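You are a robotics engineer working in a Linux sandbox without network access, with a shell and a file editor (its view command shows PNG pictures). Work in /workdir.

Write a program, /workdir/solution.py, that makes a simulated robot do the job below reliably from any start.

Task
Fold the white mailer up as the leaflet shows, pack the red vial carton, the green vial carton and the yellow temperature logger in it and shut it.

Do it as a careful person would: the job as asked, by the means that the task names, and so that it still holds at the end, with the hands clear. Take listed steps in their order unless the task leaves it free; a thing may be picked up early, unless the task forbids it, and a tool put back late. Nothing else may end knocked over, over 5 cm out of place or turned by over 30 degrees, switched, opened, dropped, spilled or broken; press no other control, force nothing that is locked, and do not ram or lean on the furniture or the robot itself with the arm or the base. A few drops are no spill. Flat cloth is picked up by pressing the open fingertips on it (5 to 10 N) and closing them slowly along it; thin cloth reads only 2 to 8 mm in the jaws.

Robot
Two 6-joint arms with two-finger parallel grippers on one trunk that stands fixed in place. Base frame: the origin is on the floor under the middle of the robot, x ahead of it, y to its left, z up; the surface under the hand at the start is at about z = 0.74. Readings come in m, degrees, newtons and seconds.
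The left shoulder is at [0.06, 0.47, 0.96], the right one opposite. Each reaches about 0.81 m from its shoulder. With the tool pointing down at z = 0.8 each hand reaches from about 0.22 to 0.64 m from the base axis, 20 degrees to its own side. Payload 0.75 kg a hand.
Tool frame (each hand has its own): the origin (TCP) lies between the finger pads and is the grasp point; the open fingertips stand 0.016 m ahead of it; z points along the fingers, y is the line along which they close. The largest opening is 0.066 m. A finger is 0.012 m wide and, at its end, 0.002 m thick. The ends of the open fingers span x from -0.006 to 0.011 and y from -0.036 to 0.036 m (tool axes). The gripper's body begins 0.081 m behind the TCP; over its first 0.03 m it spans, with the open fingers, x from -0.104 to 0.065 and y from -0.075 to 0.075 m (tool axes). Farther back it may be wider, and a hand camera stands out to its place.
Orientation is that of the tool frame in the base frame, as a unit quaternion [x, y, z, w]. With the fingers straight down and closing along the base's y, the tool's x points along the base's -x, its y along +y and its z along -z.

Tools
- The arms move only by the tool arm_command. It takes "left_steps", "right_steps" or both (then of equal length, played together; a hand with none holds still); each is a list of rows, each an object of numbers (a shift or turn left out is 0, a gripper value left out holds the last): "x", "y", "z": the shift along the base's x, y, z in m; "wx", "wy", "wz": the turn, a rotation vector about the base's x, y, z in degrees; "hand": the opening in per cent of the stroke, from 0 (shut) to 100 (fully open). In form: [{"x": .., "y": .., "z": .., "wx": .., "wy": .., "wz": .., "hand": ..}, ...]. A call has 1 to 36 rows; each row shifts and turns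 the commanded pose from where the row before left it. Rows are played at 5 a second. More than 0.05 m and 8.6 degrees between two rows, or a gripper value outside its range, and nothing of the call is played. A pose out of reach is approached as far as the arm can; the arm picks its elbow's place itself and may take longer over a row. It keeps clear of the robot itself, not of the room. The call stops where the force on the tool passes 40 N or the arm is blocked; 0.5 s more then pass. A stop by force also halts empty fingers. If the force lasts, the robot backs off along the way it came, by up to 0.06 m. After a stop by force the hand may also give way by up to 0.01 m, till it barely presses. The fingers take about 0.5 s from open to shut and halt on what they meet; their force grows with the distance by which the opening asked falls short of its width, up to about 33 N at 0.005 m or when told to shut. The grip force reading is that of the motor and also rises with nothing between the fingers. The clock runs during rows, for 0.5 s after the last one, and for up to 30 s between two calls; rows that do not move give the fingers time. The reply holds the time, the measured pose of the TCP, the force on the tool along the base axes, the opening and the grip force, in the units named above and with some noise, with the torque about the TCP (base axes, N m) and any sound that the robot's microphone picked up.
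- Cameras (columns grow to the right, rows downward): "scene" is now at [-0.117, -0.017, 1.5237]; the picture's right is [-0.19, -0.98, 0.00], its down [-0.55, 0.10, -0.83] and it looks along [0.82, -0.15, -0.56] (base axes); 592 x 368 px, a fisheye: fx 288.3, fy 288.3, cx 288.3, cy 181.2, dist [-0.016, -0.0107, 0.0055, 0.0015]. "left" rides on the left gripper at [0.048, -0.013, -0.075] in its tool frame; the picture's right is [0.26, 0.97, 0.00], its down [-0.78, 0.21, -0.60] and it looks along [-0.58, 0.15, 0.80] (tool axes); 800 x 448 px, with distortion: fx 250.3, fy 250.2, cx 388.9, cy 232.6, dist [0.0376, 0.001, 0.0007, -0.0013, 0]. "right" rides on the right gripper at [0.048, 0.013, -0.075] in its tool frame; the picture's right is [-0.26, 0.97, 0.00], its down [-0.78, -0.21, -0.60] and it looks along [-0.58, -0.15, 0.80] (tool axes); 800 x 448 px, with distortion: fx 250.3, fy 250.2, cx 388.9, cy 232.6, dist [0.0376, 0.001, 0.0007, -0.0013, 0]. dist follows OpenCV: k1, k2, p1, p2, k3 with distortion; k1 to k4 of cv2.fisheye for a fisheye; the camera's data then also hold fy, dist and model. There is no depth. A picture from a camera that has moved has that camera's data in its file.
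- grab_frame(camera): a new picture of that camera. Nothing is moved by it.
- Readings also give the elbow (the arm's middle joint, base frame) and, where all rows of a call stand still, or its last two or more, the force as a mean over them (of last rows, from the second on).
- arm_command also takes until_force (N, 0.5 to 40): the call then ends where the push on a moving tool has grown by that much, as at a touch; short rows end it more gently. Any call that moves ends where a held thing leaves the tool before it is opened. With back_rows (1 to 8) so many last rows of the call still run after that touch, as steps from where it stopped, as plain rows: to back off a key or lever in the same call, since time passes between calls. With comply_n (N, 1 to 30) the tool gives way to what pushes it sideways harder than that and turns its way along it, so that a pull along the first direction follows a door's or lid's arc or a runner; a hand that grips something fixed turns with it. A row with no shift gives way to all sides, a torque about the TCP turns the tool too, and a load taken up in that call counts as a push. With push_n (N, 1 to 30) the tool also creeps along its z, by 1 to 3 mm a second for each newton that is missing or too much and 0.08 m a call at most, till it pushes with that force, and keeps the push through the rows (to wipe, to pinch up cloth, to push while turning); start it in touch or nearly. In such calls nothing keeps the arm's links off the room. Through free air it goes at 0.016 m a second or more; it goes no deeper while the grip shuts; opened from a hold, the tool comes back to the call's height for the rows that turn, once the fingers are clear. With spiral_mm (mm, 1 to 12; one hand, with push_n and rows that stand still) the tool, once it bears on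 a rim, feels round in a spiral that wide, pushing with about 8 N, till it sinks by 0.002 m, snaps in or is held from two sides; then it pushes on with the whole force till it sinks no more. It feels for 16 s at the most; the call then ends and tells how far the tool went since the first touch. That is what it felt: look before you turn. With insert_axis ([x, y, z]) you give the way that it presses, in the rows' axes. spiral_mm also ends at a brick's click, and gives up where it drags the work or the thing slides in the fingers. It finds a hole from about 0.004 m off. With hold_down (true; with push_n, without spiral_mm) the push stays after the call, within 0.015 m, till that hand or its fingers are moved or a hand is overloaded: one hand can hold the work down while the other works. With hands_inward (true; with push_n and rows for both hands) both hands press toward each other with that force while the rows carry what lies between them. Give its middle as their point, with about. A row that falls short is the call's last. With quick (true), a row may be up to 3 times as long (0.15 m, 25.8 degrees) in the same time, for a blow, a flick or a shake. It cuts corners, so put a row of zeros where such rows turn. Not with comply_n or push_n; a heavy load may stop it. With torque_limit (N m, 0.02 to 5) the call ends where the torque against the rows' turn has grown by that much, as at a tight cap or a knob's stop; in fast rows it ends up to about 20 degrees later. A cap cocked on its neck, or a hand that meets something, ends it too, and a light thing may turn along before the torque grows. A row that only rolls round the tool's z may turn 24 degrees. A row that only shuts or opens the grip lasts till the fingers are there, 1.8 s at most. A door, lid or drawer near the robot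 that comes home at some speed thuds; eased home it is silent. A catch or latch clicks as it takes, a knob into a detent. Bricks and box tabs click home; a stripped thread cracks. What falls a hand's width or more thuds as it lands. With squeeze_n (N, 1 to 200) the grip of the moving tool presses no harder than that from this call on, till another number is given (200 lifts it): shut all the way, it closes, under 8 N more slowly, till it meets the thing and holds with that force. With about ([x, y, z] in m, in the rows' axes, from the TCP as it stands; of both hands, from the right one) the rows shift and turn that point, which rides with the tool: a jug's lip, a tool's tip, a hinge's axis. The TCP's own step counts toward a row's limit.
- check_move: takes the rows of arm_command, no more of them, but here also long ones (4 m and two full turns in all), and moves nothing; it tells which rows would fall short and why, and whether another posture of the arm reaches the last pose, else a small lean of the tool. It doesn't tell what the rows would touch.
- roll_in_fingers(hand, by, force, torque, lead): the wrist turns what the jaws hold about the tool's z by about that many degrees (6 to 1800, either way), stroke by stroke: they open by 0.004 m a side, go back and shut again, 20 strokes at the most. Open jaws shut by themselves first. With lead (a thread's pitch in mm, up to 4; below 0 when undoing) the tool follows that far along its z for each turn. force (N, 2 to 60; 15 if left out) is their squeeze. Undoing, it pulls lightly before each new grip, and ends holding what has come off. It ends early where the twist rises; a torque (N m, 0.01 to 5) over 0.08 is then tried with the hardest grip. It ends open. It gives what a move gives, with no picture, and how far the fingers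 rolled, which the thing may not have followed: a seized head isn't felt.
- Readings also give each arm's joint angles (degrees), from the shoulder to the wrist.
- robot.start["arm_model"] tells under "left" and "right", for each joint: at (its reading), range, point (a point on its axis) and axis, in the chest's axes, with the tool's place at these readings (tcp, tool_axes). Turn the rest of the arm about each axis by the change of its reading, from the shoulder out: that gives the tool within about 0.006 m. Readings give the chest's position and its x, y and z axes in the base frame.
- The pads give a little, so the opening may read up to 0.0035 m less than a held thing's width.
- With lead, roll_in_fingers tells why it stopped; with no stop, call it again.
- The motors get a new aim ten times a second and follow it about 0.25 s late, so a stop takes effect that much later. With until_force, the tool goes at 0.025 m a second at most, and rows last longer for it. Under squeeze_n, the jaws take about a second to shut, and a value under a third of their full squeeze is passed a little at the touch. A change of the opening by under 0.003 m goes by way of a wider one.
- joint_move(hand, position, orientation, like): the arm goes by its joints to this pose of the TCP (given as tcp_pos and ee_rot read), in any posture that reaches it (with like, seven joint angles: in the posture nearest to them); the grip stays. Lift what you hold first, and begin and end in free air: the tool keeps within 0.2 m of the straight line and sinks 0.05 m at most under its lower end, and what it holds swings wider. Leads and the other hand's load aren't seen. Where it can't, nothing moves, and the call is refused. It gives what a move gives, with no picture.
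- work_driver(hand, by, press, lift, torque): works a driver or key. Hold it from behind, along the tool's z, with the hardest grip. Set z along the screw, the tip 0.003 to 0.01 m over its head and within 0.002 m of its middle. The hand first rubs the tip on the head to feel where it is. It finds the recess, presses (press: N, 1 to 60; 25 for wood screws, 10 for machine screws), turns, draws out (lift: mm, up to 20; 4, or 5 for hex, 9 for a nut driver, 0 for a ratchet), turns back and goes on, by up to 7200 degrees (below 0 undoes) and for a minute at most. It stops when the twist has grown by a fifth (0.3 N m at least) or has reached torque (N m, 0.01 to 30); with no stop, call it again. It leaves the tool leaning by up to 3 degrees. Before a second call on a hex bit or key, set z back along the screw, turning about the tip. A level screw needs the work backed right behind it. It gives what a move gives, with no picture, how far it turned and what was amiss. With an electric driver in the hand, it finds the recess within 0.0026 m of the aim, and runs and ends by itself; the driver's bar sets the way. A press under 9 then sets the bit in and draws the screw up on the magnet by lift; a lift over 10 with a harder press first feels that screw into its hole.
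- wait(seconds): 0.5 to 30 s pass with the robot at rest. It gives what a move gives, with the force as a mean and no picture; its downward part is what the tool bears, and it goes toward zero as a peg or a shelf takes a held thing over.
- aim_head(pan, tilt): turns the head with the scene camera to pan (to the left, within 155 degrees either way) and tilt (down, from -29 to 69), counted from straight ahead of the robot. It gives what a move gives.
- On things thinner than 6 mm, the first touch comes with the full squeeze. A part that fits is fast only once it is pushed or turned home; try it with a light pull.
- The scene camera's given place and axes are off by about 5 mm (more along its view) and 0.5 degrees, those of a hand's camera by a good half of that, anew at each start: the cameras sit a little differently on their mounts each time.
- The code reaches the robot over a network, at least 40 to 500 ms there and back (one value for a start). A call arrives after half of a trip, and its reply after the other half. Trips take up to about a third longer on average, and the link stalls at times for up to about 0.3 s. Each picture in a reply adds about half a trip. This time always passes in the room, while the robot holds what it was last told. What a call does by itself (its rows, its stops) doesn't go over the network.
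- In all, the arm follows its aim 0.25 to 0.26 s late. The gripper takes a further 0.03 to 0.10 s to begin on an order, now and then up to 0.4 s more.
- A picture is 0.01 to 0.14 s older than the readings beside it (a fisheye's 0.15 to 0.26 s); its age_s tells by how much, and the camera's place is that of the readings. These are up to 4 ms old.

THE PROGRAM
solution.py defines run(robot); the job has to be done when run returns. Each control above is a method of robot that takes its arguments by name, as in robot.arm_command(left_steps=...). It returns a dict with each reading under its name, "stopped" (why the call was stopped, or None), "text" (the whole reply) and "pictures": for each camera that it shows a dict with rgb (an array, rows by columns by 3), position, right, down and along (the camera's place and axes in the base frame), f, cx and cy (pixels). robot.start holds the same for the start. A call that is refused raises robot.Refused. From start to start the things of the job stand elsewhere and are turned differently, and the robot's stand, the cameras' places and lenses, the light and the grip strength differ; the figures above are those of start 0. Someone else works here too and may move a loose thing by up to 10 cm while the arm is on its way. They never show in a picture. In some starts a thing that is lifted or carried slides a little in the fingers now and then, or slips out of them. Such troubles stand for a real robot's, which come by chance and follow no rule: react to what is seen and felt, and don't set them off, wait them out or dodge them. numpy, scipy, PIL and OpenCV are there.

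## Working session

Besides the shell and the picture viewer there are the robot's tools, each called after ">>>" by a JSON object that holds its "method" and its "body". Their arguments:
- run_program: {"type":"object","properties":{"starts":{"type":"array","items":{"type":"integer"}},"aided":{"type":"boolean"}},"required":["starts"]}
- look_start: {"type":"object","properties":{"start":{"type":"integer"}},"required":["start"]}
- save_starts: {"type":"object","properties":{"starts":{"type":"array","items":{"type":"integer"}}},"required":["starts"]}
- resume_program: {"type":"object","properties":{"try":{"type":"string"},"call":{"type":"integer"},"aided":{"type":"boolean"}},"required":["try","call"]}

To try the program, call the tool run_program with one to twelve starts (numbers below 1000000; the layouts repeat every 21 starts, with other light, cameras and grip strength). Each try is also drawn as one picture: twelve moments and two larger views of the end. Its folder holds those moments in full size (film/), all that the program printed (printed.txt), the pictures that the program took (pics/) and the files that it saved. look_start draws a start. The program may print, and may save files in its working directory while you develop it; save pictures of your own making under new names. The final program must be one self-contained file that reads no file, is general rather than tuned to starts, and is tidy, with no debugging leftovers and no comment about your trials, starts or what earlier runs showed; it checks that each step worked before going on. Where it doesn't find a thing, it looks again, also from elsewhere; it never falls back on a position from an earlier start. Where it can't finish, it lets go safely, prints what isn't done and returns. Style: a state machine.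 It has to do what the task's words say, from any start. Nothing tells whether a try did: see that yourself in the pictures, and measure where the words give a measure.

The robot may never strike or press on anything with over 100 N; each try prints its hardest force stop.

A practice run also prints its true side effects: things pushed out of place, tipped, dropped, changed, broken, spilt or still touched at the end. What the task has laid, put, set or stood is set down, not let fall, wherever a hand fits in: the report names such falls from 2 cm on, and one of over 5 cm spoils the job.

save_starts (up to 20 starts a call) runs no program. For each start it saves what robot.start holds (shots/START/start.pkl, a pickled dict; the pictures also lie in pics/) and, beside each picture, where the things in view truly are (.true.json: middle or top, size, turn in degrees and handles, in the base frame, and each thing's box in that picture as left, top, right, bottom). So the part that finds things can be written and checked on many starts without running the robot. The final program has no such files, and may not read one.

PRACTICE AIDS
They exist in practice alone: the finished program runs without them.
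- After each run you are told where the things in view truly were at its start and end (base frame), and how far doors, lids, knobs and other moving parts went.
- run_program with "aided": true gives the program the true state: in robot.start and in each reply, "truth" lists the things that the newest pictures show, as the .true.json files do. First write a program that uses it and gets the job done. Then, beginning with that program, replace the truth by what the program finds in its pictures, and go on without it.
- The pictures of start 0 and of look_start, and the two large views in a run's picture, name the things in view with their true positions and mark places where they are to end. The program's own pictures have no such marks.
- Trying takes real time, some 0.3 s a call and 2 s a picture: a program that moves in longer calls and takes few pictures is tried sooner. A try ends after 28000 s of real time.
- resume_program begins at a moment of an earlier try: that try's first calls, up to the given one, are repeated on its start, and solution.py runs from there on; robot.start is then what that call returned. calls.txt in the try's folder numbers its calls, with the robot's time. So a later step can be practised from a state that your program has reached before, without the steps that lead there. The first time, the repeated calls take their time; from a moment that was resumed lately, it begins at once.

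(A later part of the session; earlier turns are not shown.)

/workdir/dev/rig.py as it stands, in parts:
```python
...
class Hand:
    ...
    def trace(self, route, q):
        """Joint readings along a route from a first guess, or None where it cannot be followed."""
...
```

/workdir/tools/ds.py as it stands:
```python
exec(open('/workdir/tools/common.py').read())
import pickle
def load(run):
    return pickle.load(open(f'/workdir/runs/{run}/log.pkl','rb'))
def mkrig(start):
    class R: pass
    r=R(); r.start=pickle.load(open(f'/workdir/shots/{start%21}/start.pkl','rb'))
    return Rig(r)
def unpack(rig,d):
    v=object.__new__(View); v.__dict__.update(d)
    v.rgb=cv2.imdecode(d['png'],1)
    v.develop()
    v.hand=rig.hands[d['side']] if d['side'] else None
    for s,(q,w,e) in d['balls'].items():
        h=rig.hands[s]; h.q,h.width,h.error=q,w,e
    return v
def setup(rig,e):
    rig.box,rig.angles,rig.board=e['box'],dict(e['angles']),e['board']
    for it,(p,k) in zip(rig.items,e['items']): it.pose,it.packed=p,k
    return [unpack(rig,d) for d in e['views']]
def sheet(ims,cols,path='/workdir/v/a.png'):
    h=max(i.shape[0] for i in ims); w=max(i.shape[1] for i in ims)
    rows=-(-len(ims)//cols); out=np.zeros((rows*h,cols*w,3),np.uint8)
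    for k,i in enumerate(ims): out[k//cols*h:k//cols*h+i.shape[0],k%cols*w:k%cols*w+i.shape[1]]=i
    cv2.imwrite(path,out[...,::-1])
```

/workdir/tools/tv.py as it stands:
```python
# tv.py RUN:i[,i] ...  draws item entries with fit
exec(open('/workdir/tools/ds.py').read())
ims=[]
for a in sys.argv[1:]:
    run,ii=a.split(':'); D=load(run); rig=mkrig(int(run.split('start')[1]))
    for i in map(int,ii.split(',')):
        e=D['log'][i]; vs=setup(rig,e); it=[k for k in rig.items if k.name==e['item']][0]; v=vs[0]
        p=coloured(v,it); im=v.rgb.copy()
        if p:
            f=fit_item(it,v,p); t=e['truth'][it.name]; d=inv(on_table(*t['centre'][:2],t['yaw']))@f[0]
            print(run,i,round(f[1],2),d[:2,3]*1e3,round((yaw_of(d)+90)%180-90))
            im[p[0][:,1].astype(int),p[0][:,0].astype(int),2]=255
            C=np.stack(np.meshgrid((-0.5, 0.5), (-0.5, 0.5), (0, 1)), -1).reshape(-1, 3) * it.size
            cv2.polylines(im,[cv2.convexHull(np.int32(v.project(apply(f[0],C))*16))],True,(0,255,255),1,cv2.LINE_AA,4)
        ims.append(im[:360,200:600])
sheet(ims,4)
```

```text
truly, parts that move: white mailer right back ear turns from 90 (shut) to 0 (open) degrees: 0 at the start, -75.5 to 172 on the way, 89.5 at the end; white mailer right lid wing turns from 90 (shut) to 0 (open) degrees: 0 at the start, -7.3 to 25.6 on the way, 25.6 at the end; white mailer left inner wall turns from 90 (shut) to 0 (open) degrees: 0 at the start, 0 to 109.9 on the way, 91.7 at the end; white mailer left wall top turns from 90 (shut) to 0 (open) degrees: 0 at the start, -0.1 to 98.3 on the way, 87.7 at the end; white mailer right outer wall turns from 90 (shut) to 0 (open) degrees: -0 at the start, -2.7 to 90.4 on the way, 89.6 at the end; white mailer right wall top turns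 from 90 (shut) to 0 (open) degrees: 0 at the start, -0.1 to 98.1 on the way, 86.3 at the end; white mailer right inner wall turns from 90 (shut) to 0 (open) degrees: 0 at the start, 0 to 110.2 on the way, 93.1 at the end; white mailer back wall turns from 90 (shut) to 0 (open) degrees: -0 at the start, -0 to 162.1 on the way, 90.5 at the end
back wall: the fingers do not get round the green vial carton
@67 right wing: the right wing panel stands at 17 degrees
@566 right wing: the right wing panel stands at 19 degrees
@594 right wing: the right wing panel stands at 18 degrees
@623 right wing: the right wing panel stands at 23 degrees
@676 right wing: the right wing panel stands at 24 degrees
not done: right wing, left wing, logger, green carton, red carton, shut
END right wing 709 Rbe=90 Rwing=26 Linner=92 Ltop=88 Router=90 Rtop=86 Rinner=93 back=90 Louter=90 Lfe=90 lid=-38 tuck=53 Rfe=90 front=90 Lbe=90 Lwing=4 cpu 54

start 8: the program ran to its end; ended at 1164 s after 787 calls; force stops 0; side effects: none; picture: runs/084_start8/film.png
truly, at the start (base frame, m): white mailer middle [0.324, 0.034, 0.741], turned -76.0 degrees; red vial carton middle [0.407, 0.284, 0.756], turned -74.0 degrees; white mailer inside top [0.328, 0.035, 0.743], turned -76.0 degrees; green vial carton middle [0.471, 0.29, 0.756], turned -72.0 degrees; yellow temperature logger middle [0.463, -0.311, 0.749], turned -69.0 degrees; white mailer right outer wall middle [0.354, -0.087, 0.741], turned to -0.0 degrees (shut 90.0, open 0.0); white mailer right wall top middle [0.363, -0.121, 0.741], turned to 0.0 degrees (shut 90.0, open 0.0); white mailer right front ear middle [0.27, -0.097, 0.741], turned to -0.0 degrees (shut 90.0, open 0.0); white mailer right inner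 wall middle [0.371, -0.154, 0.741], turned to 0.0 degrees (shut 90.0, open 0.0); white mailer right back ear middle [0.433, -0.056, 0.741], turned to 0.0 degrees (shut 90.0, open 0.0); white mailer front wall middle [0.241, 0.013, 0.741], turned to 0.0 degrees (shut 90.0, open 0.0); white mailer back wall middle [0.407, 0.055, 0.741], turned to -0.0 degrees (shut 90.0, open 0.0); white mailer right lid wing middle [0.514, -0.027, 0.741], turned to 0.0 degrees (shut 90.0, open 0.0); white mailer lid middle [0.488, 0.075, 0.741], turned to -0.0 degrees (shut 90.0, open 0.0); white mailer left back ear middle [0.378, 0.165, 0.741], turned to 0.0 degrees (shut 90.0, open 0.0); white mailer left inner wall middle [0.277, 0.222, 0.741], turned to 0.0 degrees (shut 90.0, open 0.0)
truly, at the end (base frame, m): white mailer left wall top middle [0.349, 0.077, 0.804], turned to 92.9 degrees (shut 90.0, open 0.0); white mailer right wall top middle [0.356, -0.104, 0.805], turned to 86.3 degrees (shut 90.0, open 0.0); white mailer left outer wall middle [0.349, 0.08, 0.773], turned to 89.6 degrees (shut 90.0, open 0.0); white mailer left lid wing middle [0.352, 0.068, 0.782], turned to 90.8 degrees (shut 90.0, open 0.0); white mailer left inner wall middle [0.35, 0.073, 0.773], turned to 86.4 degrees (shut 90.0, open 0.0); white mailer right outer wall middle [0.356, -0.107, 0.773], turned to 89.6 degrees (shut 90.0, open 0.0); white mailer right lid wing middle [0.358, -0.095, 0.782], turned to 90.6 degrees (shut 90.0, open 0.0); white mailer right inner wall middle [0.356, -0.1, 0.774], turned to 93.0 degrees (shut 90.0, open 0.0); white mailer lid middle [0.355, -0.013, 0.805], turned to 90.2 degrees (shut 90.0, open 0.0); white mailer tuck flap middle [0.303, -0.015, 0.777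], turned to 89.4 degrees (shut 90.0, open 0.0); white mailer back wall middle [0.407, -0.011, 0.773], turned to 89.3 degrees (shut 90.0, open 0.0); white mailer front wall middle [0.299, -0.016, 0.773], turned to 91.0 degrees (shut 90.0, open 0.0)
truly, parts that move: white mailer right outer wall turns from 90 (shut) to 0 (open) degrees: -0 at the start, -2.7 to 90.3 on the way, 89.6 at the end; white mailer right wall top turns from 90 (shut) to 0 (open) degrees: 0 at the start, -0.4 to 98.1 on the way, 86.3 at the end; white mailer right front ear turns from 90 (shut) to 0 (open) degrees: -0 at the start, -77.8 to 172 on the way, 89.5 at the end; white mailer right inner wall turns from 90 (shut) to 0 (open) degrees: 0 at the start, 0 to 110.8 on the way, 93 at the end; white mailer right back ear turns from 90 (shut) to 0 (open) degrees: 0 at the start, -76.1 to 172 on the way, 89.5 at the end; white mailer front wall turns from 90 (shut) to 0 (open) degrees: 0 at the start, 0 to 163 on the way, 91 at the end; white mailer back wall turns from 90 (shut) to 0 (open) degrees: -0 at the start, -0 to 162.3 on the way, 89.3 at the end; white mailer right lid wing turns from 90 (shut) to 0 (open) degrees: 0 at the start, -2.3 to 172 on the way, 90.6 at the end
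logger: the yellow temperature logger is not held properly
@648 END shut 787 Router=90 Rtop=86 Rfe=90 Rinner=93 Rbe=90 front=91 back=89 Rwing=91 lid=90 Lbe=90 Linner=86 Ltop=93 Louter=90 Lwing=91 Lfe=90 tuck=89 cpu 44

start 9: the program ran to its end; ended at 960 s after 741 calls; force stops 0; side effects: none; picture: runs/084_start9/film.png
truly, at the start (base frame, m): white mailer middle [0.328, -0.036, 0.741], turned -112.0 degrees; red vial carton middle [0.37, 0.25, 0.756], turned -116.0 degrees; white mailer inside top [0.332, -0.037, 0.743], turned -112.0 degrees; green vial carton middle [0.484, 0.282, 0.756], turned -93.0 degrees; yellow temperature logger middle [0.452, -0.354, 0.749], turned -72.0 degrees; white mailer back wall middle [0.408, -0.069, 0.741], turned to -0.0 degrees (shut 90.0, open 0.0); white mailer right back ear middle [0.363, -0.173, 0.741], turned to 0.0 degrees (shut 90.0, open 0.0); white mailer right outer wall middle [0.281, -0.151, 0.741], turned to -0.0 degrees (shut 90.0, open 0.0); white mailer right wall top middle [0.267, -0.184, 0.741], turned to 0.0 degrees (shut 90.0, open 0.0); white mailer front wall middle [0.25, -0.003, 0.741], turned to 0.0 degrees (shut 90.0, open 0.0); white mailer lid middle [0.485, -0.101, 0.741], turned to -0.0 degrees (shut 90.0, open 0.0); white mailer right inner wall middle [0.254, -0.215, 0.741], turned to 0.0 degrees (shut 90.0, open 0.0); white mailer right lid wing middle [0.445, -0.198, 0.741], turned to 0.0 degrees (shut 90.0, open 0.0); white mailer left back ear middle [0.449, 0.037, 0.741], turned to 0.0 degrees (shut 90.0, open 0.0); white mailer left outer wall middle [0.376, 0.08, 0.741], turned to -0.0 degrees (shut 90.0, open 0.0); white mailer left front ear middle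 [0.294, 0.101, 0.741], turned to -0.0 degrees (shut 90.0, open 0.0)
truly, at the end (base frame, m): white mailer middle [0.282, 0.27, 0.741], turned -67.0 degrees; red vial carton middle [0.275, 0.317, 0.768], turned -91.0 degrees; white mailer inside top [0.285, 0.271, 0.743], turned -67.0 degrees; green vial carton middle [0.296, 0.226, 0.759], turned -161.0 degrees; yellow temperature logger middle [0.281, 0.268, 0.752], turned 18.0 degrees; white mailer tuck flap middle [0.401, 0.32, 0.9], turned to 60.6 degrees (shut 90.0, open 0.0); white mailer right lid wing middle [0.387, 0.224, 0.856], turned to 88.6 degrees (shut 90.0, open 0.0); white mailer lid middle [0.369, 0.306, 0.838], turned to -49.4 degrees (shut 90.0, open 0.0); white mailer left lid wing middle [0.323, 0.376, 0.856], turned to 89.2 degrees (shut 90.0, open 0.0); white mailer right wall top middle [0.317, 0.187, 0.805], turned to 86.8 degrees (shut 90.0, open 0.0); white mailer back wall middle [0.332, 0.291, 0.773], turned to 89.6 degrees (shut 90.0, open 0.0); white mailer right inner wall middle [0.315, 0.19, 0.774], turned to 92.5 degrees (shut 90.0, open 0.0); white mailer right outer wall middle [0.318, 0.183, 0.773], turned to 89.5 degrees (shut 90.0, open 0.0); white mailer left wall top middle [0.247, 0.353, 0.804], turned to 90.5 degrees (shut 90.0, open 0.0); white mailer right front ear middle [0.287, 0.174, 0.773], turned to 89.4 degrees (shut 90.0, open 0.0); white mailer front wall middle [0.23, 0.248, 0.773], turned to 86.3 degrees (shut 90.0, open 0.0)
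truly, parts that move: white mailer back wall turns from 90 (shut) to 0 (open) degrees: -0 at the start, -0 to 162.5 on the way, 89.6 at the end; white mailer right back ear turns from 90 (shut) to 0 (open) degrees: 0 at the start, -76.4 to 172 on the way, 89.5 at the end; white mailer right outer wall turns from 90 (shut) to 0 (open) degrees: -0 at the start, -2.7 to 90.3 on the way, 89.5 at the end; white mailer right wall top turns from 90 (shut) to 0 (open) degrees: 0 at the start, 0 to 98.8 on the way, 86.8 at the end; white mailer front wall turns from 90 (shut) to 0 (open) degrees: 0 at the start, 0 to 163.2 on the way, 86.3 at the end; white mailer lid turns from 90 (shut) to 0 (open) degrees: -0 at the start, -94.9 to 1.7 on the way, -49.4 at the end; white mailer right inner wall turns from 90 (shut) to 0 (open) degrees: 0 at the start, 0 to 111.5 on the way, 92.5 at the end; white mailer right lid wing turns from 90 (shut) to 0 (open) degrees: 0 at the start, -5.9 to 172 on the way, 88.6 at the end
green carton: the fingers do not get round the green vial carton
@631 green carton: the fingers do not get round the green vial carton
@654 red carton: the red vial carton meets something on its way down
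@709 red carton: the mailer is not where and how it should be
@724 red carton: the mailer is not where and how it should be
@729 red carton: the mailer is not where and how it should be
@734 red carton: the mailer is not where and how it should be
not done: red carton, shut
END red carton 741 back=90 Rbe=90 Router=90 Rtop=87 front=86 lid=-49 Rinner=92 Rwing=89 Lbe=90 Louter=90 Lfe=89 Linner=89 Ltop=90 Rfe=89 Lwing=89 tuck=61 cpu 70

start 10: the program ran to its end; ended at 1129 s after 851 calls; force stops 3, the hardest at 43 N; side effects: mailer lid is still touched; mailer flap is still touched; picture: runs/084_start10/film.png
truly, at the start (base frame, m): white mailer middle [0.295, -0.059, 0.741], turned -104.0 degrees; red vial carton middle [0.304, 0.249, 0.756], turned -121.0 degrees; white mailer inside top [0.299, -0.06, 0.743], turned -104.0 degrees; green vial carton middle [0.417, 0.26, 0.756], turned -78.0 degrees; yellow temperature logger middle [0.429, -0.432, 0.749], turned -84.0 degrees; white mailer back wall middle [0.378, -0.08, 0.741], turned to -0.0 degrees (shut 90.0, open 0.0); white mailer right back ear middle [0.348, -0.19, 0.741], turned to 0.0 degrees (shut 90.0, open 0.0); white mailer right outer wall middle [0.264, -0.18, 0.741], turned to -0.0 degrees (shut 90.0, open 0.0); white mailer left wall top middle [0.334, 0.096, 0.741], turned to 0.0 degrees (shut 90.0, open 0.0); white mailer left inner wall middle [0.343, 0.129, 0.741], turned to 0.0 degrees (shut 90.0, open 0.0); white mailer right wall top middle [0.255, -0.214, 0.741], turned to 0.0 degrees (shut 90.0, open 0.0); white mailer left outer wall middle [0.326, 0.062, 0.741], turned to -0.0 degrees (shut 90.0, open 0.0); white mailer right lid wing middle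 [0.433, -0.203, 0.741], turned to 0.0 degrees (shut 90.0, open 0.0); white mailer lid middle [0.459, -0.101, 0.741], turned to -0.0 degrees (shut 90.0, open 0.0); white mailer left front ear middle [0.241, 0.072, 0.741], turned to -0.0 degrees (shut 90.0, open 0.0); white mailer front wall middle [0.212, -0.038, 0.741], turned to 0.0 degrees (shut 90.0, open 0.0)
truly, at the end (base frame, m): white mailer middle [0.38, -0.017, 0.741], turned -93.0 degrees; red vial carton middle [0.378, 0.026, 0.759], turned -3.0 degrees; white mailer inside top [0.384, -0.018, 0.743], turned -93.0 degrees; green vial carton middle [0.374, -0.059, 0.759], turned 174.0 degrees; yellow temperature logger middle [0.384, -0.021, 0.752], turned -2.0 degrees; white mailer tuck flap middle [0.373, -0.017, 0.88], turned to 115.4 degrees (shut 90.0, open 0.0); white mailer lid middle [0.412, -0.019, 0.853], turned to 21.9 degrees (shut 90.0, open 0.0); white mailer right lid wing middle [0.386, -0.1, 0.844], turned to 89.3 degrees (shut 90.0, open 0.0); white mailer left lid wing middle [0.395, 0.064, 0.844], turned to 90.2 degrees (shut 90.0, open 0.0); white mailer right wall top middle [0.375, -0.107, 0.804], turned to 92.6 degrees (shut 90.0, open 0.0); white mailer back wall middle [0.433, -0.02, 0.773], turned to 91.1 degrees (shut 90.0, open 0.0); white mailer left wall top middle [0.385, 0.073, 0.804], turned to 93.7 degrees (shut 90.0, open 0.0); white mailer front wall middle [0.326, -0.014, 0.773], turned to 89.7 degrees (shut 90.0, open 0.0); white mailer right inner wall middle [0.375, -0.104, 0.773], turned to 86.8 degrees (shut 90.0, open 0.0); white mailer left inner wall middle [0.384, 0.069, 0.773], turned to 85.7 degrees (shut 90.0, open 0.0); white mailer right front ear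 middle [0.344, -0.106, 0.772], turned to 89.5 degrees (shut 90.0, open 0.0)
truly, parts that move: white mailer back wall turns from 90 (shut) to 0 (open) degrees: -0 at the start, -0 to 161.6 on the way, 91.1 at the end; white mailer right back ear turns from 90 (shut) to 0 (open) degrees: 0 at the start, -75.7 to 172 on the way, 89.5 at the end; white mailer right outer wall turns from 90 (shut) to 0 (open) degrees: -0 at the start, -1.4 to 90.4 on the way, 89.6 at the end; white mailer left wall top turns from 90 (shut) to 0 (open) degrees: 0 at the start, -0.1 to 98 on the way, 93.7 at the end; white mailer left inner wall turns from 90 (shut) to 0 (open) degrees: 0 at the start, -0.1 to 108.6 on the way, 85.7 at the end; white mailer right wall top turns from 90 (shut) to 0 (open) degrees: 0 at the start, -0.1 to 98.1 on the way, 92.6 at the end; white mailer left outer wall turns from 90 (shut) to 0 (open) degrees: -0 at the start, -0.1 to 90.1 on the way, 89.6 at the end; white mailer right lid wing turns from 90 (shut) to 0 (open) degrees: 0 at the start, -8 to 172 on the way, 89.3 at the end
back wall: stopped in row 7 (right hand): the force on the tool passed its limit at 40 N
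@121 back wall: stopped in row 2 (right hand): the force on the tool passed its limit at 43 N
@188 back wall: out of reach
@216 left side: stopped in row 9 (right hand): the force on the tool passed its limit at 40 N
@537 red carton: the left hand cannot reach the red vial carton
@756 shut: the left hand cannot reach its work
@818 shut: the left hand cannot reach its work
@851 END shut 851 back=91 Rbe=90 Router=90 Ltop=94 Linner=86 Rtop=93 Louter=90 Rwing=89 lid=22 Lfe=90 front=90 Rinner=87 Lbe=90 Lwing=90 Rfe=90 tuck=115 cpu 64

start 11: the program ran to its end; ended at 938 s after 649 calls; force stops 0; side effects: none; picture: runs/084_start11/film.png
truly, at the start (base frame, m): white mailer middle [0.29, -0.01, 0.741], turned -104.0 degrees; red vial carton middle [0.209, 0.269, 0.756], turned -80.0 degrees; white mailer inside top [0.294, -0.011, 0.743], turned -104.0 degrees; green vial carton middle [0.331, 0.273, 0.756], turned -120.0 degrees; yellow temperature logger middle [0.456, -0.373, 0.749], turned -79.0 degrees; white mailer right lid wing middle [0.43, -0.152, 0.741], turned to 0.0 degrees (shut 90.0, open 0.0); white mailer right back ear middle [0.344, -0.14, 0.741], turned to 0.0 degrees (shut 90.0, open 0.0); white mailer left wall top middle [0.328, 0.145, 0.741], turned to 0.0 degrees (shut 90.0, open 0.0); white mailer left outer wall middle [0.319, 0.111, 0.741], turned to -0.0 degrees (shut 90.0, open 0.0); white mailer left inner wall middle [0.336, 0.179, 0.741], turned to 0.0 degrees (shut 90.0, open 0.0); white mailer lid middle [0.454, -0.05, 0.741], turned to -0.0 degrees (shut 90.0, open 0.0); white mailer back wall middle [0.373, -0.03, 0.741], turned to -0.0 degrees (shut 90.0, open 0.0); white mailer left back ear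 middle [0.398, 0.081, 0.741], turned to 0.0 degrees (shut 90.0, open 0.0); white mailer left front ear middle [0.235, 0.12, 0.741], turned to -0.0 degrees (shut 90.0, open 0.0); white mailer right outer wall middle [0.26, -0.131, 0.741], turned to -0.0 degrees (shut 90.0, open 0.0); white mailer right wall top middle [0.252, -0.165, 0.741], turned to 0.0 degrees (shut 90.0, open 0.0)
truly, at the end (base frame, m): white mailer middle [0.42, -0.055, 0.741], turned -101.0 degrees; red vial carton middle [0.256, 0.312, 0.756], turned 0.0 degrees; white mailer inside top [0.424, -0.056, 0.743], turned -101.0 degrees; green vial carton middle [0.507, 0.326, 0.756], turned -89.0 degrees; yellow temperature logger middle [0.511, -0.4, 0.749], turned -90.0 degrees; white mailer left front ear middle [0.404, 0.04, 0.774], turned to 88.6 degrees (shut 90.0, open 0.0); white mailer left back ear middle [0.47, 0.027, 0.774], turned to 87.3 degrees (shut 90.0, open 0.0); white mailer front wall middle [0.363, -0.044, 0.772], turned to 83.0 degrees (shut 90.0, open 0.0); white mailer left lid wing middle [0.54, 0.028, 0.838], turned to 2.7 degrees (shut 90.0, open 0.0); white mailer back wall middle [0.477, -0.066, 0.773], turned to 82.8 degrees (shut 90.0, open 0.0); white mailer left outer wall middle [0.443, 0.067, 0.742], turned to 0.3 degrees (shut 90.0, open 0.0); white mailer lid middle [0.52, -0.075, 0.837], turned to -43.7 degrees (shut 90.0, open 0.0); white mailer left wall top middle [0.45, 0.102, 0.742], turned to 0.3 degrees (shut 90.0, open 0.0); white mailer left inner wall middle [0.457, 0.135, 0.742], turned to -0.1 degrees (shut 90.0, open 0.0); white mailer right inner wall middle [0.4, -0.157, 0.807], turned to 70.8 degrees (shut 90.0, open 0.0); white mailer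 right front ear middle [0.369, -0.138, 0.774], turned to 89.1 degrees (shut 90.0, open 0.0)
truly, parts that move: white mailer right lid wing turns from 90 (shut) to 0 (open) degrees: 0 at the start, 0 to 6.4 on the way, 0.9 at the end; white mailer right back ear turns from 90 (shut) to 0 (open) degrees: 0 at the start, -76.9 to 172 on the way, 89.1 at the end; white mailer left wall top turns from 90 (shut) to 0 (open) degrees: 0 at the start, -0.1 to 0.7 on the way, 0.3 at the end; white mailer left outer wall turns from 90 (shut) to 0 (open) degrees: -0 at the start, -0.1 to 1.7 on the way, 0.3 at the end; white mailer left inner wall turns from 90 (shut) to 0 (open) degrees: 0 at the start, -0.1 to 0 on the way, -0.1 at the end; white mailer lid turns from 90 (shut) to 0 (open) degrees: -0 at the start, -95.7 to 1.5 on the way, -43.7 at the end; white mailer back wall turns from 90 (shut) to 0 (open) degrees: -0 at the start, -0 to 162.5 on the way, 82.8 at the end; white mailer left back ear turns from 90 (shut) to 0 (open) degrees: 0 at the start, -76.9 to 172 on the way, 87.3 at the end
right side: the right outer panel stands at 49 degrees
@444 right side: the right outer panel stands at 49 degrees
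@494 right side: the right outer panel stands at 49 degrees
@546 right side: the right outer panel stands at 49 degrees
@595 right side: the right outer panel stands at 49 degrees
not done: right side, left side, set sides, right wing, left wing, logger, green carton, red carton, shut
END right side 649 Rwing=1 Rbe=89 Ltop=0 Louter=0 Linner=-0 lid=-44 back=83 Lbe=87 Lfe=89 Router=52 Rtop=39 tuck=-1 Rinner=71 Lwing=3 front=83 Rfe=89 cpu 49
```

```bash
cd /workdir
cat > tools/tr.sh <<'E'
#!/bin/bash
# tr.sh RUN_START FROM TO : compact trace between calls
awk -v a=$2 -v b=$3 '{ if ($1 ~ /^[0-9]+$/) n=$1; if (n>=a && n<=b) print }' /workdir/runs/$1/trace.txt | grep -v "watch/travel\|travel/grip\|^[0-9]* [a-z_/]*$" | sed 's/ (the readings.*//; s/the commanded pose is now the measured one//' | cut -c1-${4:-170}
E
chmod +x tools/tr.sh; tools/tr.sh 084_start9 615 724 | grep -v "/travel\|settle"
```

```text
  #54 q0.84 box 359,-12,0 moved -0,-1,0  ERR 3,0,0.1 Rtop:-7 Rinner:+8 Linner:+11 Ltop:-11
  # across yello -0.2570834135685995
== green carton @620 t802
  #55 q0.85 box 359,-13,0 moved 0,-0,-0  ERR 3,0,0.1 Rtop:-7 Rinner:+8 Linner:+11 Ltop:-11
  # across yello -0.047475611936118045
  # across green None
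  #56 item green sure=True moved 9 ERR 13,-26,-0
628 carry/pick_up L 166,335,44 off 2,-1,0 F 2,-2,4 w51.9 [green 558,347,16,-89,0]
630 carry/pick_up L 168,338,33 off 4,-4,14 F -1,-4,20 w50.6 [green 561,347,16,-89,0]
!! the fingers do not get round the green vial carton
== green carton @631 t813
632 back_off/resume L 170,337,33 off 0,-0,1 F -3,3,6 w51.4 R -2,-289,201 off -1,-0,1 F 6,-1,-6 w66.0 [green 563,347,16,-89,1]
633 back_off/resume R -2,-289,201 off 0,-0,-0 F 5,-0,-2 w66.0
634 back_off/grip R -2,-290,201 off -0,-0,-0 F -1,1,-2 w66.0 [green 570,347,16,-89,0]
635 recover/back_off L 163,322,95 off -5,0,-8 F -2,1,-7 w65.6
636 recover/back_off L 164,321,124 off -3,-1,-9 F -1,1,-6 w65.6
  #57 q0.86 box 359,-13,0 moved -0,-0,-0 lid=-48 tuck=51 Louter=87 Lwing=86 Router=90 Rwing=91 ERR 3,0,0.1 Rtop:-7 Rinner:+8 Linner:+11 Ltop:-11 tuck:-5
  #58 q0.85 box 359,-13,0 moved 0,-0,0  ERR 3,-0,0.1 Rtop:-7 Rinner:+8 Linner:+11 Ltop:-11
  # across yello 0.11986202969355153
  # across green None
  #59 item green sure=True moved 7 ERR -7,3,0
  #60 item green sure=True moved 4 ERR -3,3,0
651 carry/pick_up L 212,356,41 off -1,0,-2 F 5,-2,5 w52.4
653 carry/pick_up L 212,362,16 off -0,1,-3 F 6,-3,4 w52.4
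!! the fingers do not get round the green vial carton
== green carton @654 t837
655 back_off/resume L 210,362,12 off -0,-0,-1 F -8,2,2 w52.4
656 back_off/resume L 210,362,12 off -0,-1,-1 F -10,3,1 w52.4
658 recover/back_off L 208,346,73 off -3,0,-11 F -3,1,-7 w66.0
659 recover/back_off L 210,345,104 off -2,-0,-10 F -2,2,-7 w66.0 R -1,-290,202 off 0,-0,0 F -0,0,-2 w66.0
  #61 q0.84 box 359,-13,0 moved -0,0,0 lid=-47 tuck=57 Louter=87 Lwing=92 Router=90 Rwing=90 ERR 3,0,0.3 Rtop:-7 Rinner:+8 Linner:+11 Ltop:-11
  #62 q0.85 box 359,-13,0 moved 0,0,-0  ERR 3,0,0.2 Rtop:-7 Rinner:+8 Linner:+11 Ltop:-11
  # across yello -0.13322395310545396
  # across green None
  #63 item green sure=True moved 3 ERR -4,5,0
672 carry/pick_up L 217,356,41 off 0,-0,-2 F 4,-2,4 w51.9
674 carry/pick_up L 216,362,16 off -1,1,-3 F 4,-2,4 w51.9
676 pick_up/grip L 216,365,14 off -0,3,-5 F 6,-2,1 w30.9
677 pack/carry L -2,-40,95 off -2,3,-6 F -11,23,-1 w30.9 R -1,-290,203 off 1,-0,1 F -1,0,-1 w66.0 [green 351,-56,95,180,0]
679 pack/carry L 1,-41,40 off 1,2,-5 F 1,-6,4 w30.9 [green 353,-57,39,-180,0]
682 pack/carry L 1,-41,20 off 1,2,-3 F 4,-10,8 w30.9 [green 353,-56,19,180,0]
683 set_free/grip L 0,-40,16 off 0,3,-7 F -4,7,4 w37.8 [white 354,-17,1,-88,0] [green 352,-58,19,-180,0] [yellow 354,-4,12,-2,0]
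684 carry/set_free L -1,-38,34 off -1,5,-14 F -0,-2,-6 w37.8 [green 351,-55,19,180,0]
685 carry/set_free L -12,-40,93 off -4,3,-14 F -2,3,-6 w37.8
  #64 q0.84 box 357,-17,2 moved -2,-4,1  ERR 3,-0,0.0 Rtop:-7 Rinner:+8 Linner:+11 Ltop:-11
  # across green -35.65498324305285
== red carton @691 t883
  #65 q0.84 box 357,-17,2 moved 0,-0,0  ERR 3,-0,0.1 Rtop:-7 Rinner:+8 Linner:+11 Ltop:-11
  # across yello 12.05321912502877
  # across green -35.67014069598097
  # across red v None
  #66 item red v sure=True moved 1 ERR -2,2,1
699 carry/pick_up L -70,337,44 off 1,-1,1 F 1,-3,5 w51.9
701 carry/pick_up L -70,341,19 off 1,-2,0 F 3,-4,5 w51.9
703 pick_up/grip L -70,346,18 off 1,2,-1 F 4,-5,-0 w30.8
704 pack/carry L -2,49,97 off -2,3,-4 F -8,14,-0 w30.8 [red 347,29,90,-179,1]
706 pack/carry L -1,46,44 off -1,0,-1 F 2,-3,7 w30.8 [red 348,27,37,-179,1]
709 pack/carry L 5,41,41 off 5,-5,18 F -2,2,22 w31.1 [red 354,21,36,-179,3]
!! the red vial carton meets something on its way down
== red carton @709 t907
711 back_off/resume L 6,40,42 off 0,-1,0 F -1,3,2 w30.7
712 recover/back_off L -68,341,27 off 3,-3,8 F -2,-2,28 w30.7 [white 275,264,1,-65,0] [red 276,315,28,-91,18] [green 291,221,19,-158,0] [yellow 276,264,12,20,0] lid=-45
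713 set_free/grip L -69,343,18 off 2,-1,-0 F 2,-3,5 w37.8 [white 282,269,1,-68,0] [green 296,225,19,-161,0] [yellow 281,267,12,17,0]
714 back_off/set_free L -72,343,44 off -1,-0,-0 F -2,1,-9 w37.8 R -6,-286,204 off 0,-0,0 F 0,0,-1 w66.0 [red 275,317,28,-91,17]
715 back_off/set_free L -72,336,103 off -1,-0,0 F -0,2,-8 w37.8
716 back_off/grip L -73,335,105 off -2,-2,2 F 0,-2,-7 w51.4
717 recover/back_off L -73,319,174 off -1,-1,0 F 1,1,-8 w51.4
718 recover/back_off L -74,319,203 off -2,-1,-1 F -0,-0,-8 w51.4
!! the mailer is not where and how it should be
  #67 q0.00 box 357,-17,2 moved 0,0,0 lid=-47 tuck=57 Louter=87 Lwing=93 Router=90 Rwing=90 ERR -41,-294,-21.0 Rtop:-7 Rinner:+7 Linner:+11 Ltop:-11
== red carton @724 t926
```

```bash
cd /workdir; tools/tr.sh 084_start9 652 654; echo; tools/tr.sh 084_start4 645 650; echo; tools/tr.sh 084_start7 62 67; echo S0; tools/tr.sh 084_start0 576 582; echo S2; tools/tr.sh 084_start2 647 654;  echo S6; tools/tr.sh 084_start6 584 590; echo S5; grep "item yello" runs/084_start5/trace.txt | head -4; python3 tools/tv.py 084_start5:$(grep "item yello" runs/084_start5/trace.txt | head -2 | sed 's/ *#\([0-9]*\) .*/\1/' | paste -sd,)
```

```text
652 pick_up/settle L 212,356,41 off -1,1,-2 F -8,2,-3 w52.4 R -1,-290,202 off 1,-0,1 F 1,0,-1 w66.0
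653 carry/pick_up L 212,362,16 off -0,1,-3 F 6,-3,4 w52.4
654 pick_up/settle L 211,362,13 off -2,1,-6 F 15,-5,-4 w52.4
!! the fingers do not get round the green vial carton
== green carton @654 t837

645 pick_up/travel L 152,322,81 off 129,43,-133 F -12,6,1 w51.6
  #57 item green sure=True moved 0 ERR -4,-2,1
647 carry/pick_up L 157,331,41 off 1,1,-3 F 2,-1,4 w51.6
648 pick_up/settle L 154,332,37 off -2,2,-6 F 10,-4,-3 w51.6
649 carry/pick_up L 156,337,16 off 0,1,-3 F 3,-2,5 w51.6
650 pick_up/settle L 152,338,11 off -4,1,-8 F 13,-7,-6 w51.6
!! the fingers do not get round the green vial carton
== green carton @650 t842

62 pick_up/travel L 121,315,82 off 196,34,-119 F -17,8,0 w51.9
  #4 item green sure=True moved 5 ERR 5,4,0
64 carry/pick_up L 125,304,39 off -3,-0,-4 F -23,13,2 w51.9
65 pick_up/settle L 128,304,43 off -0,-1,-1 F 0,-0,-3 w51.9
66 carry/pick_up L 122,310,16 off -1,2,-3 F 6,-3,4 w51.9
67 pick_up/settle L 120,309,13 off -3,1,-6 F -22,12,1 w51.9
!! the fingers do not get round the green vial carton
== back wall @67 t82
S0
581 pick_up/travel R -31,-442,66 off -29,-153,-134 F 8,3,-7 w55.7
  #50 item yello sure=True moved 3 ERR 5,4,-1
!! the right hand cannot reach [ 0.3 -0.5  0.8]
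== logger @582 t800
S2
649 pick_up/travel R 8,-439,71 off 12,-150,-129 F 2,0,4 w55.9
  #57 item yello sure=True moved 2 ERR 2,-1,-1
651 carry/pick_up L 1,264,201 off -2,-0,1 F 3,-0,-2 w65.5 R 18,-446,29 off 1,1,1 F -7,-1,5 w55.9
652 pick_up/settle R 20,-448,29 off 4,-0,0 F 3,1,5 w55.9
653 carry/pick_up R 24,-450,11 off 1,2,6 F -20,3,26 w55.5
<654> pick_up/settle stopped in row 2 (right hand): the force on the tool passed its limit at 44 N
654 pick_up/settle R 25,-450,11 off 2,2,6 F -2,0,10 w55.5
!! stopped in row 2 (right hand): the force on the tool passed its limit at 44 N
== logger @654 t944
S6
585 pick_up/travel R -119,-400,68 off -120,-110,-132 F 2,1,6 w56.1
  #50 item yello sure=True moved 7 ERR -4,6,-1
587 carry/pick_up R -126,-412,27 off 2,1,-1 F 2,2,5 w56.1
588 pick_up/settle R -129,-413,28 off -1,-0,1 F 6,3,-7 w56.1
589 carry/pick_up R -130,-417,11 off 6,3,6 F 4,7,35 w53.9
<590> pick_up/settle stopped in row 2 (right hand): the force on the tool passed its limit at 56 N
590 pick_up/settle R -131,-417,12 off 5,3,7 F -1,2,11 w55.8
!! stopped in row 2 (right hand): the force on the tool passed its limit at 56 N
== logger @590 t866
S5
  #51 item yello sure=True moved 2 ERR 1,4,1
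  #52 item yello sure=False moved 1 ERR 2,4,41
  #53 item yello sure=False moved 2 ERR 2,2,47
  #54 item yello sure=True moved 2 ERR 1,3,0
084_start5 51 0.79 [0.76 3.67] 1
```

View /workdir/v/a.png

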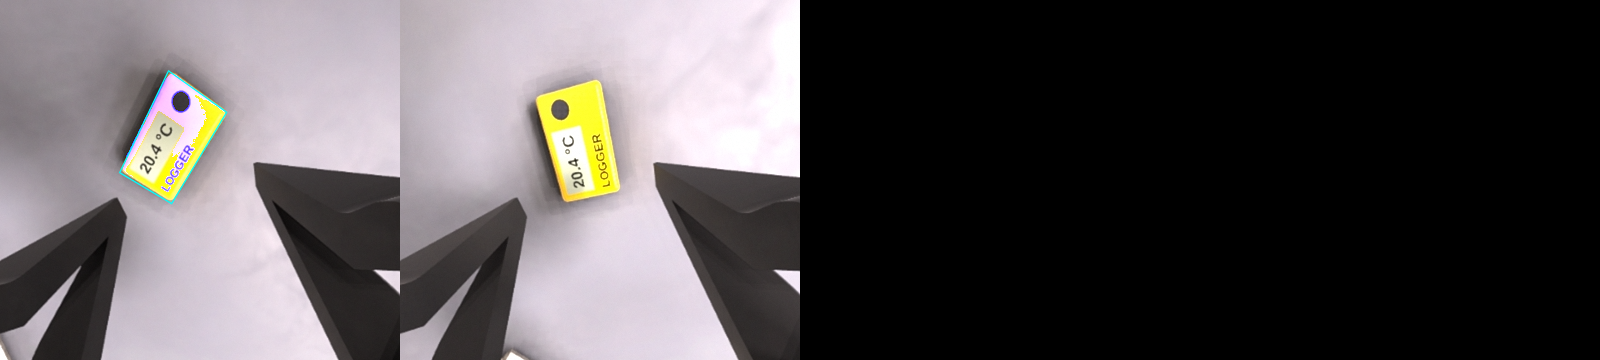

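```bash
cd /workdir; echo S7; tools/tr.sh 084_start7 530 566 | grep -v "/travel\|settle"; echo S0; awk '/== right wing/,/== left wing/' runs/084_start0/trace.txt | grep "fold_wing\|#" | cut -c1-170; echo S1; tools/tr.sh 084_start1 112 120; echo S10;  tools/tr.sh 084_start10 114 121
```

```text
S7
  #44 q0.90 box 363,-10,-0 moved -2,0,-0  ERR 6,-4,-0.2 Linner:+5 Ltop:-4 Rtop:-7 Rinner:+7
== right wing @537 t714
541 hold/lower L -10,5,5 off -0,-0,-1 F -2,4,9 w22.2
  #45 q0.94 box 362,-11,-0 moved -1,-2,0  ERR 5,-5,-0.0 Linner:+5 Ltop:-4 Rtop:-7 Rinner:+7
547 crease_lid/fold_tuck R 148,-58,144 off -1,-0,-6 F -14,-6,3 w29.5
549 pinch/grip R 147,-58,146 off -1,0,-3 F -2,1,-0 w1.9 tuck=-2
550 crease_lid/fold_tuck R 111,-57,143 off 1,1,3 F 4,2,7 w1.9 Rwing=-7 lid=-41 tuck=119
551 crease_lid/fold_tuck L -9,6,4 off -0,-0,-1 F 0,2,24 w22.2 R 126,-58,154 off -1,0,-2 F -10,-2,4 w1.9 Rwing=-1 lid=-44 tuck=53
552 fold_tuck/grip R 126,-58,154 off -2,0,-2 F -1,0,1 w29.8
553 crease_lid/fold_tuck R 125,-106,165 off -1,-0,-6 F 11,6,-6 w29.8
  #46 q0.94 box 361,-11,-0 moved -1,0,-0 tuck=47 lid=-44 ERR 4,-5,-0.1 Linner:+5 Ltop:-4 Rtop:-6 Rinner:+7
560 fold_wing/wrap R 102,-122,90 off -2,-0,-7 F -2,-1,-6 w0.0
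561 fold_wing/wrap L -7,9,4 off 2,2,-1 F 5,-2,26 w22.1 R 98,-60,104 off 4,-2,-2 F -6,-2,4 w3.2 [white 360,-2,1,-86,0] Rwing=7 lid=-39
562 fold_wing/wrap R 81,-160,112 off -1,-0,-5 F 11,3,-7 w55.3 Rwing=18
  #47 q0.94 box 364,-7,4 moved 3,4,4 Rwing=17 lid=-38 ERR 4,-6,-0.1 Linner:+5 Ltop:-4 Rtop:-6 Rinner:+7
!! the right wing panel stands at 17 degrees
== right wing @566 t766
S0
  #42 q0.93 box 363,-12,0 moved -1,-1,0  ERR 3,-6,-0.5 Linner:+5 Rtop:-7 Rinner:+8 lid:-4
  #43 q0.93 box 363,-11,0 moved -0,0,0 tuck=48 lid=-48 ERR 3,-6,-0.5 Linner:+5 Rtop:-7 Rinner:+8
532 fold_wing/wrap R 105,-122,85 off -1,-0,-8 F -2,-2,-6 w0.0
533 fold_wing/wrap R 94,-54,102 off -3,4,-1 F -10,0,5 w6.1 Rwing=172
534 fold_wing/wrap R 85,-161,109 off -2,-1,-6 F 11,3,-8 w55.7 Rwing=90
  #44 q0.94 box 362,-11,0 moved -1,-0,-0 Rwing=93 lid=-46 ERR 2,-6,-0.6 Linner:+5 Rtop:-7 Rinner:+8
S1
112 hold_wall/hold R 82,-34,7 off -0,1,2 F -6,-1,23 w30.0 [white 330,-38,2,-99,0]
  #8 q0.95 box 330,-41,-9 moved 1,3,-0  ERR 0,-2,0.2 
115 come/travel L 81,129,89 off 127,-154,-121 F -11,12,-0 w65.6
116 raise_wall/rub_ear L 82,115,15 off -2,0,-3 F -9,10,4 w65.6
117 raise_wall/rub_ear L 83,113,7 off -1,0,2 F -14,16,12 w65.8
118 rub_ear/settle L 84,111,7 off 0,-1,2 F -16,17,12 w65.8
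119 rub_ear/settle L 84,111,7 off 0,-1,2 F 2,-6,18 w65.8
<120> raise_wall/rub_ear stopped in row 8 (right hand): the force on the tool passed its limit at 40 N
120 raise_wall/rub_ear L 86,103,20 off 2,23,-18 F 6,-7,0 w65.8 R 83,-39,7 off 2,-1,2 F 2,-0,4 w30.5 [white 332,-41,2,-99,0] Lbe=6
!! stopped in row 8 (right hand): the force on the tool passed its limit at 40 N
== back wall @120 t157
S10
116 come/travel L 80,130,88 off 131,-152,-122 F -14,13,0 w65.8
117 raise_wall/rub_ear L 81,116,17 off -3,2,-1 F -10,10,4 w65.8
118 raise_wall/rub_ear L 82,113,5 off -2,1,-1 F -14,14,6 w65.9
119 rub_ear/settle L 83,111,5 off -1,-1,-1 F -14,13,7 w65.9 R 81,-35,7 off 1,3,2 F 5,8,23 w29.9
120 rub_ear/settle L 86,114,6 off 2,1,0 F -0,0,-3 w65.8
<121> raise_wall/rub_ear stopped in row 7 (right hand): the force on the tool passed its limit at 40 N
121 raise_wall/rub_ear L 85,102,16 off 1,22,-21 F 7,-7,0 w65.8 R 83,-38,7 off 3,-0,2 F -2,-4,4 w30.1 [white 325,-41,2,-101,0] Lbe=7
!! stopped in row 7 (right hand): the force on the tool passed its limit at 40 N
== back wall @121 t146
```

```bash
cd /workdir; echo S11; tools/tr.sh 084_start11 412 444 | grep -v "/travel\|settle"; grep "#.*\(front=\|back=\)" runs/084_start11/trace.txt | cut -c1-150; echo S2;  tools/tr.sh 084_start2 19 96 | grep "#"
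```

```text
S11
412 lock_side/lift_side R 1,-240,70 off 1,-0,-0 F 3,2,3 w0.0 Rtop=7
  #33 q0.88 box 395,-47,-3 moved 0,-1,0 Router=31 Rtop=4 Rinner=7 ERR 4,-3,-0.5 
416 lock_side/roll_side R -0,-98,79 off -0,-1,-3 F -8,-7,2 w0.0 Router=84 Rtop=9 Rinner=7
417 lock_side/roll_side R -0,-76,46 off -0,1,2 F -8,-6,4 w41.6 Router=90 Rtop=71 Rinner=43
418 lock_side/roll_side R -2,-78,11 off -2,1,-2 F -8,-8,4 w35.2 Rtop=75 Rinner=85
419 lock_side/roll_side L -8,41,7 off -1,-1,2 F -5,4,26 w40.0 R -2,-88,10 off -2,4,-8 F 11,18,-5 w8.9 Rtop=69 Rinner=111
421 roll_side/grip R -3,-88,10 off -3,4,-8 F 12,18,-5 w9.0 [white 391,-45,1,-93,0]
422 lock_side/roll_side R -3,-88,9 off -3,4,-6 F 6,12,11 w8.9
423 lock_side/roll_side R -3,-88,8 off -3,4,-5 F -3,3,12 w8.9
424 lock_side/roll_side R -3,-88,8 off -3,4,-4 F -2,2,15 w9.0 Rtop=71 Rinner=109
426 roll_side/grip R -4,-88,8 off -1,1,-4 F 4,5,-1 w24.2 Rtop=66 Rinner=106
427 lock_side/roll_side R -0,-83,55 off -0,-2,-5 F 9,5,-8 w38.4 Router=83 Rtop=41 Rinner=66
428 lock_side/roll_side R -1,-78,43 off -1,-1,-2 F -5,-5,3 w41.8 Rtop=48 Rinner=78 Rfe=88
429 lock_side/roll_side R -2,-79,10 off -2,0,-2 F -8,-9,4 w35.2 Router=88 Rtop=59 Rinner=98 front=83
430 lock_side/roll_side L -8,40,7 off -1,-2,2 F -3,1,26 w39.8 R -3,-89,10 off -3,3,-8 F 10,18,-6 w8.8 Router=90 Rtop=64 Rinner=116 Rfe=90
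433 lock_side/roll_side L -8,39,7 off -1,-2,2 F -2,-0,24 w39.9 R -3,-89,9 off -3,3,-6 F 1,5,8 w9.0
434 lock_side/roll_side R -3,-89,9 off -3,3,-4 F 4,10,15 w9.0
435 lock_side/roll_side Rtop=66 Rinner=114
436 lock_side/roll_side R -3,-89,9 off -0,0,-4 F 14,11,0 w9.0
437 roll_side/grip R -5,-89,9 off -2,0,-4 F 10,12,-5 w24.3 Rtop=64 Rinner=109
438 lock_side/roll_side R -0,-82,56 off -0,-2,-4 F 10,6,-6 w39.1 Router=85 Rtop=40 Rinner=69
439 lock_side/roll_side R -1,-91,96 off -1,-1,-4 F -9,-10,-0 w37.9 Router=52
  #34 q0.92 box 394,-47,-4 moved -2,-0,-1 Router=49 Rtop=53 Rinner=54 ERR 4,-1,-0.5 
!! the right outer panel stands at 49 degrees
== right side @444 t636
  #11 q0.95 box 323,-40,-11 moved -3,1,1 back=149 ERR 4,-1,-0.3 Lwing:+16
  #12 q0.90 box 317,-37,-13 moved -7,2,-2 back=97 ERR 3,0,-0.6 Lwing:+15
  #19 q0.94 box 359,-39,-7 moved 1,-0,0 front=149 ERR 3,-1,-0.5 
  #20 q0.97 box 372,-41,-4 moved 13,-0,3 front=96 ERR 3,-0,-0.5 
  #35 q0.94 box 398,-47,-4 moved 4,1,0 front=84 back=87 lid=-45 tuck=-4 Lfe=84 Lbe=86 Louter=1 Ltop=0 Linner=-0 Lwing=2 Rfe=89 Rbe=89 Router=49 Rtop=5
  #38 q0.91 box 403,-49,-7 moved 3,2,-0 front=84 back=86 lid=-45 tuck=-4 Lfe=84 Lbe=87 Louter=1 Ltop=0 Linner=-0 Lwing=2 Rfe=90 Rbe=88 Router=48 Rtop=
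  #41 q0.90 box 412,-52,-8 moved 3,2,0 front=84 back=85 lid=-46 tuck=1 Lfe=85 Lbe=88 Louter=1 Ltop=0 Linner=-0 Lwing=2 Rfe=91 Rbe=89 Router=48 Rtop=57
  #44 q0.87 box 421,-55,-10 moved 4,2,0 front=83 back=84 lid=-46 tuck=2 Lfe=83 Lbe=88 Louter=0 Ltop=1 Linner=0 Lwing=2 Rfe=90 Rbe=87 Router=49 Rtop=52
S2
  #0 q0.92 box 329,-26,-34 moved 1,-0,0  ERR 4,2,-0.7 
  #1 q0.97 box 335,-38,-20 moved 4,3,-10  ERR 4,-1,-0.7 
  #2 q0.90 box 335,-37,-20 moved 0,1,-0  ERR 4,0,-0.8 
  #3 q0.96 box 335,-40,-16 moved 5,1,-6  ERR 3,-1,-0.7 
  #4 q0.92 box 335,-39,-16 moved 1,1,-0  ERR 4,0,-0.8 
  #5 q0.96 box 334,-40,-15 moved 4,1,-5  ERR 3,-1,-0.6 
  #6 q0.91 box 334,-39,-15 moved 1,1,-0  ERR 4,0,-0.7 
  #7 q0.97 box 333,-39,-14 moved 3,1,-4  ERR 3,-1,-0.6 
```

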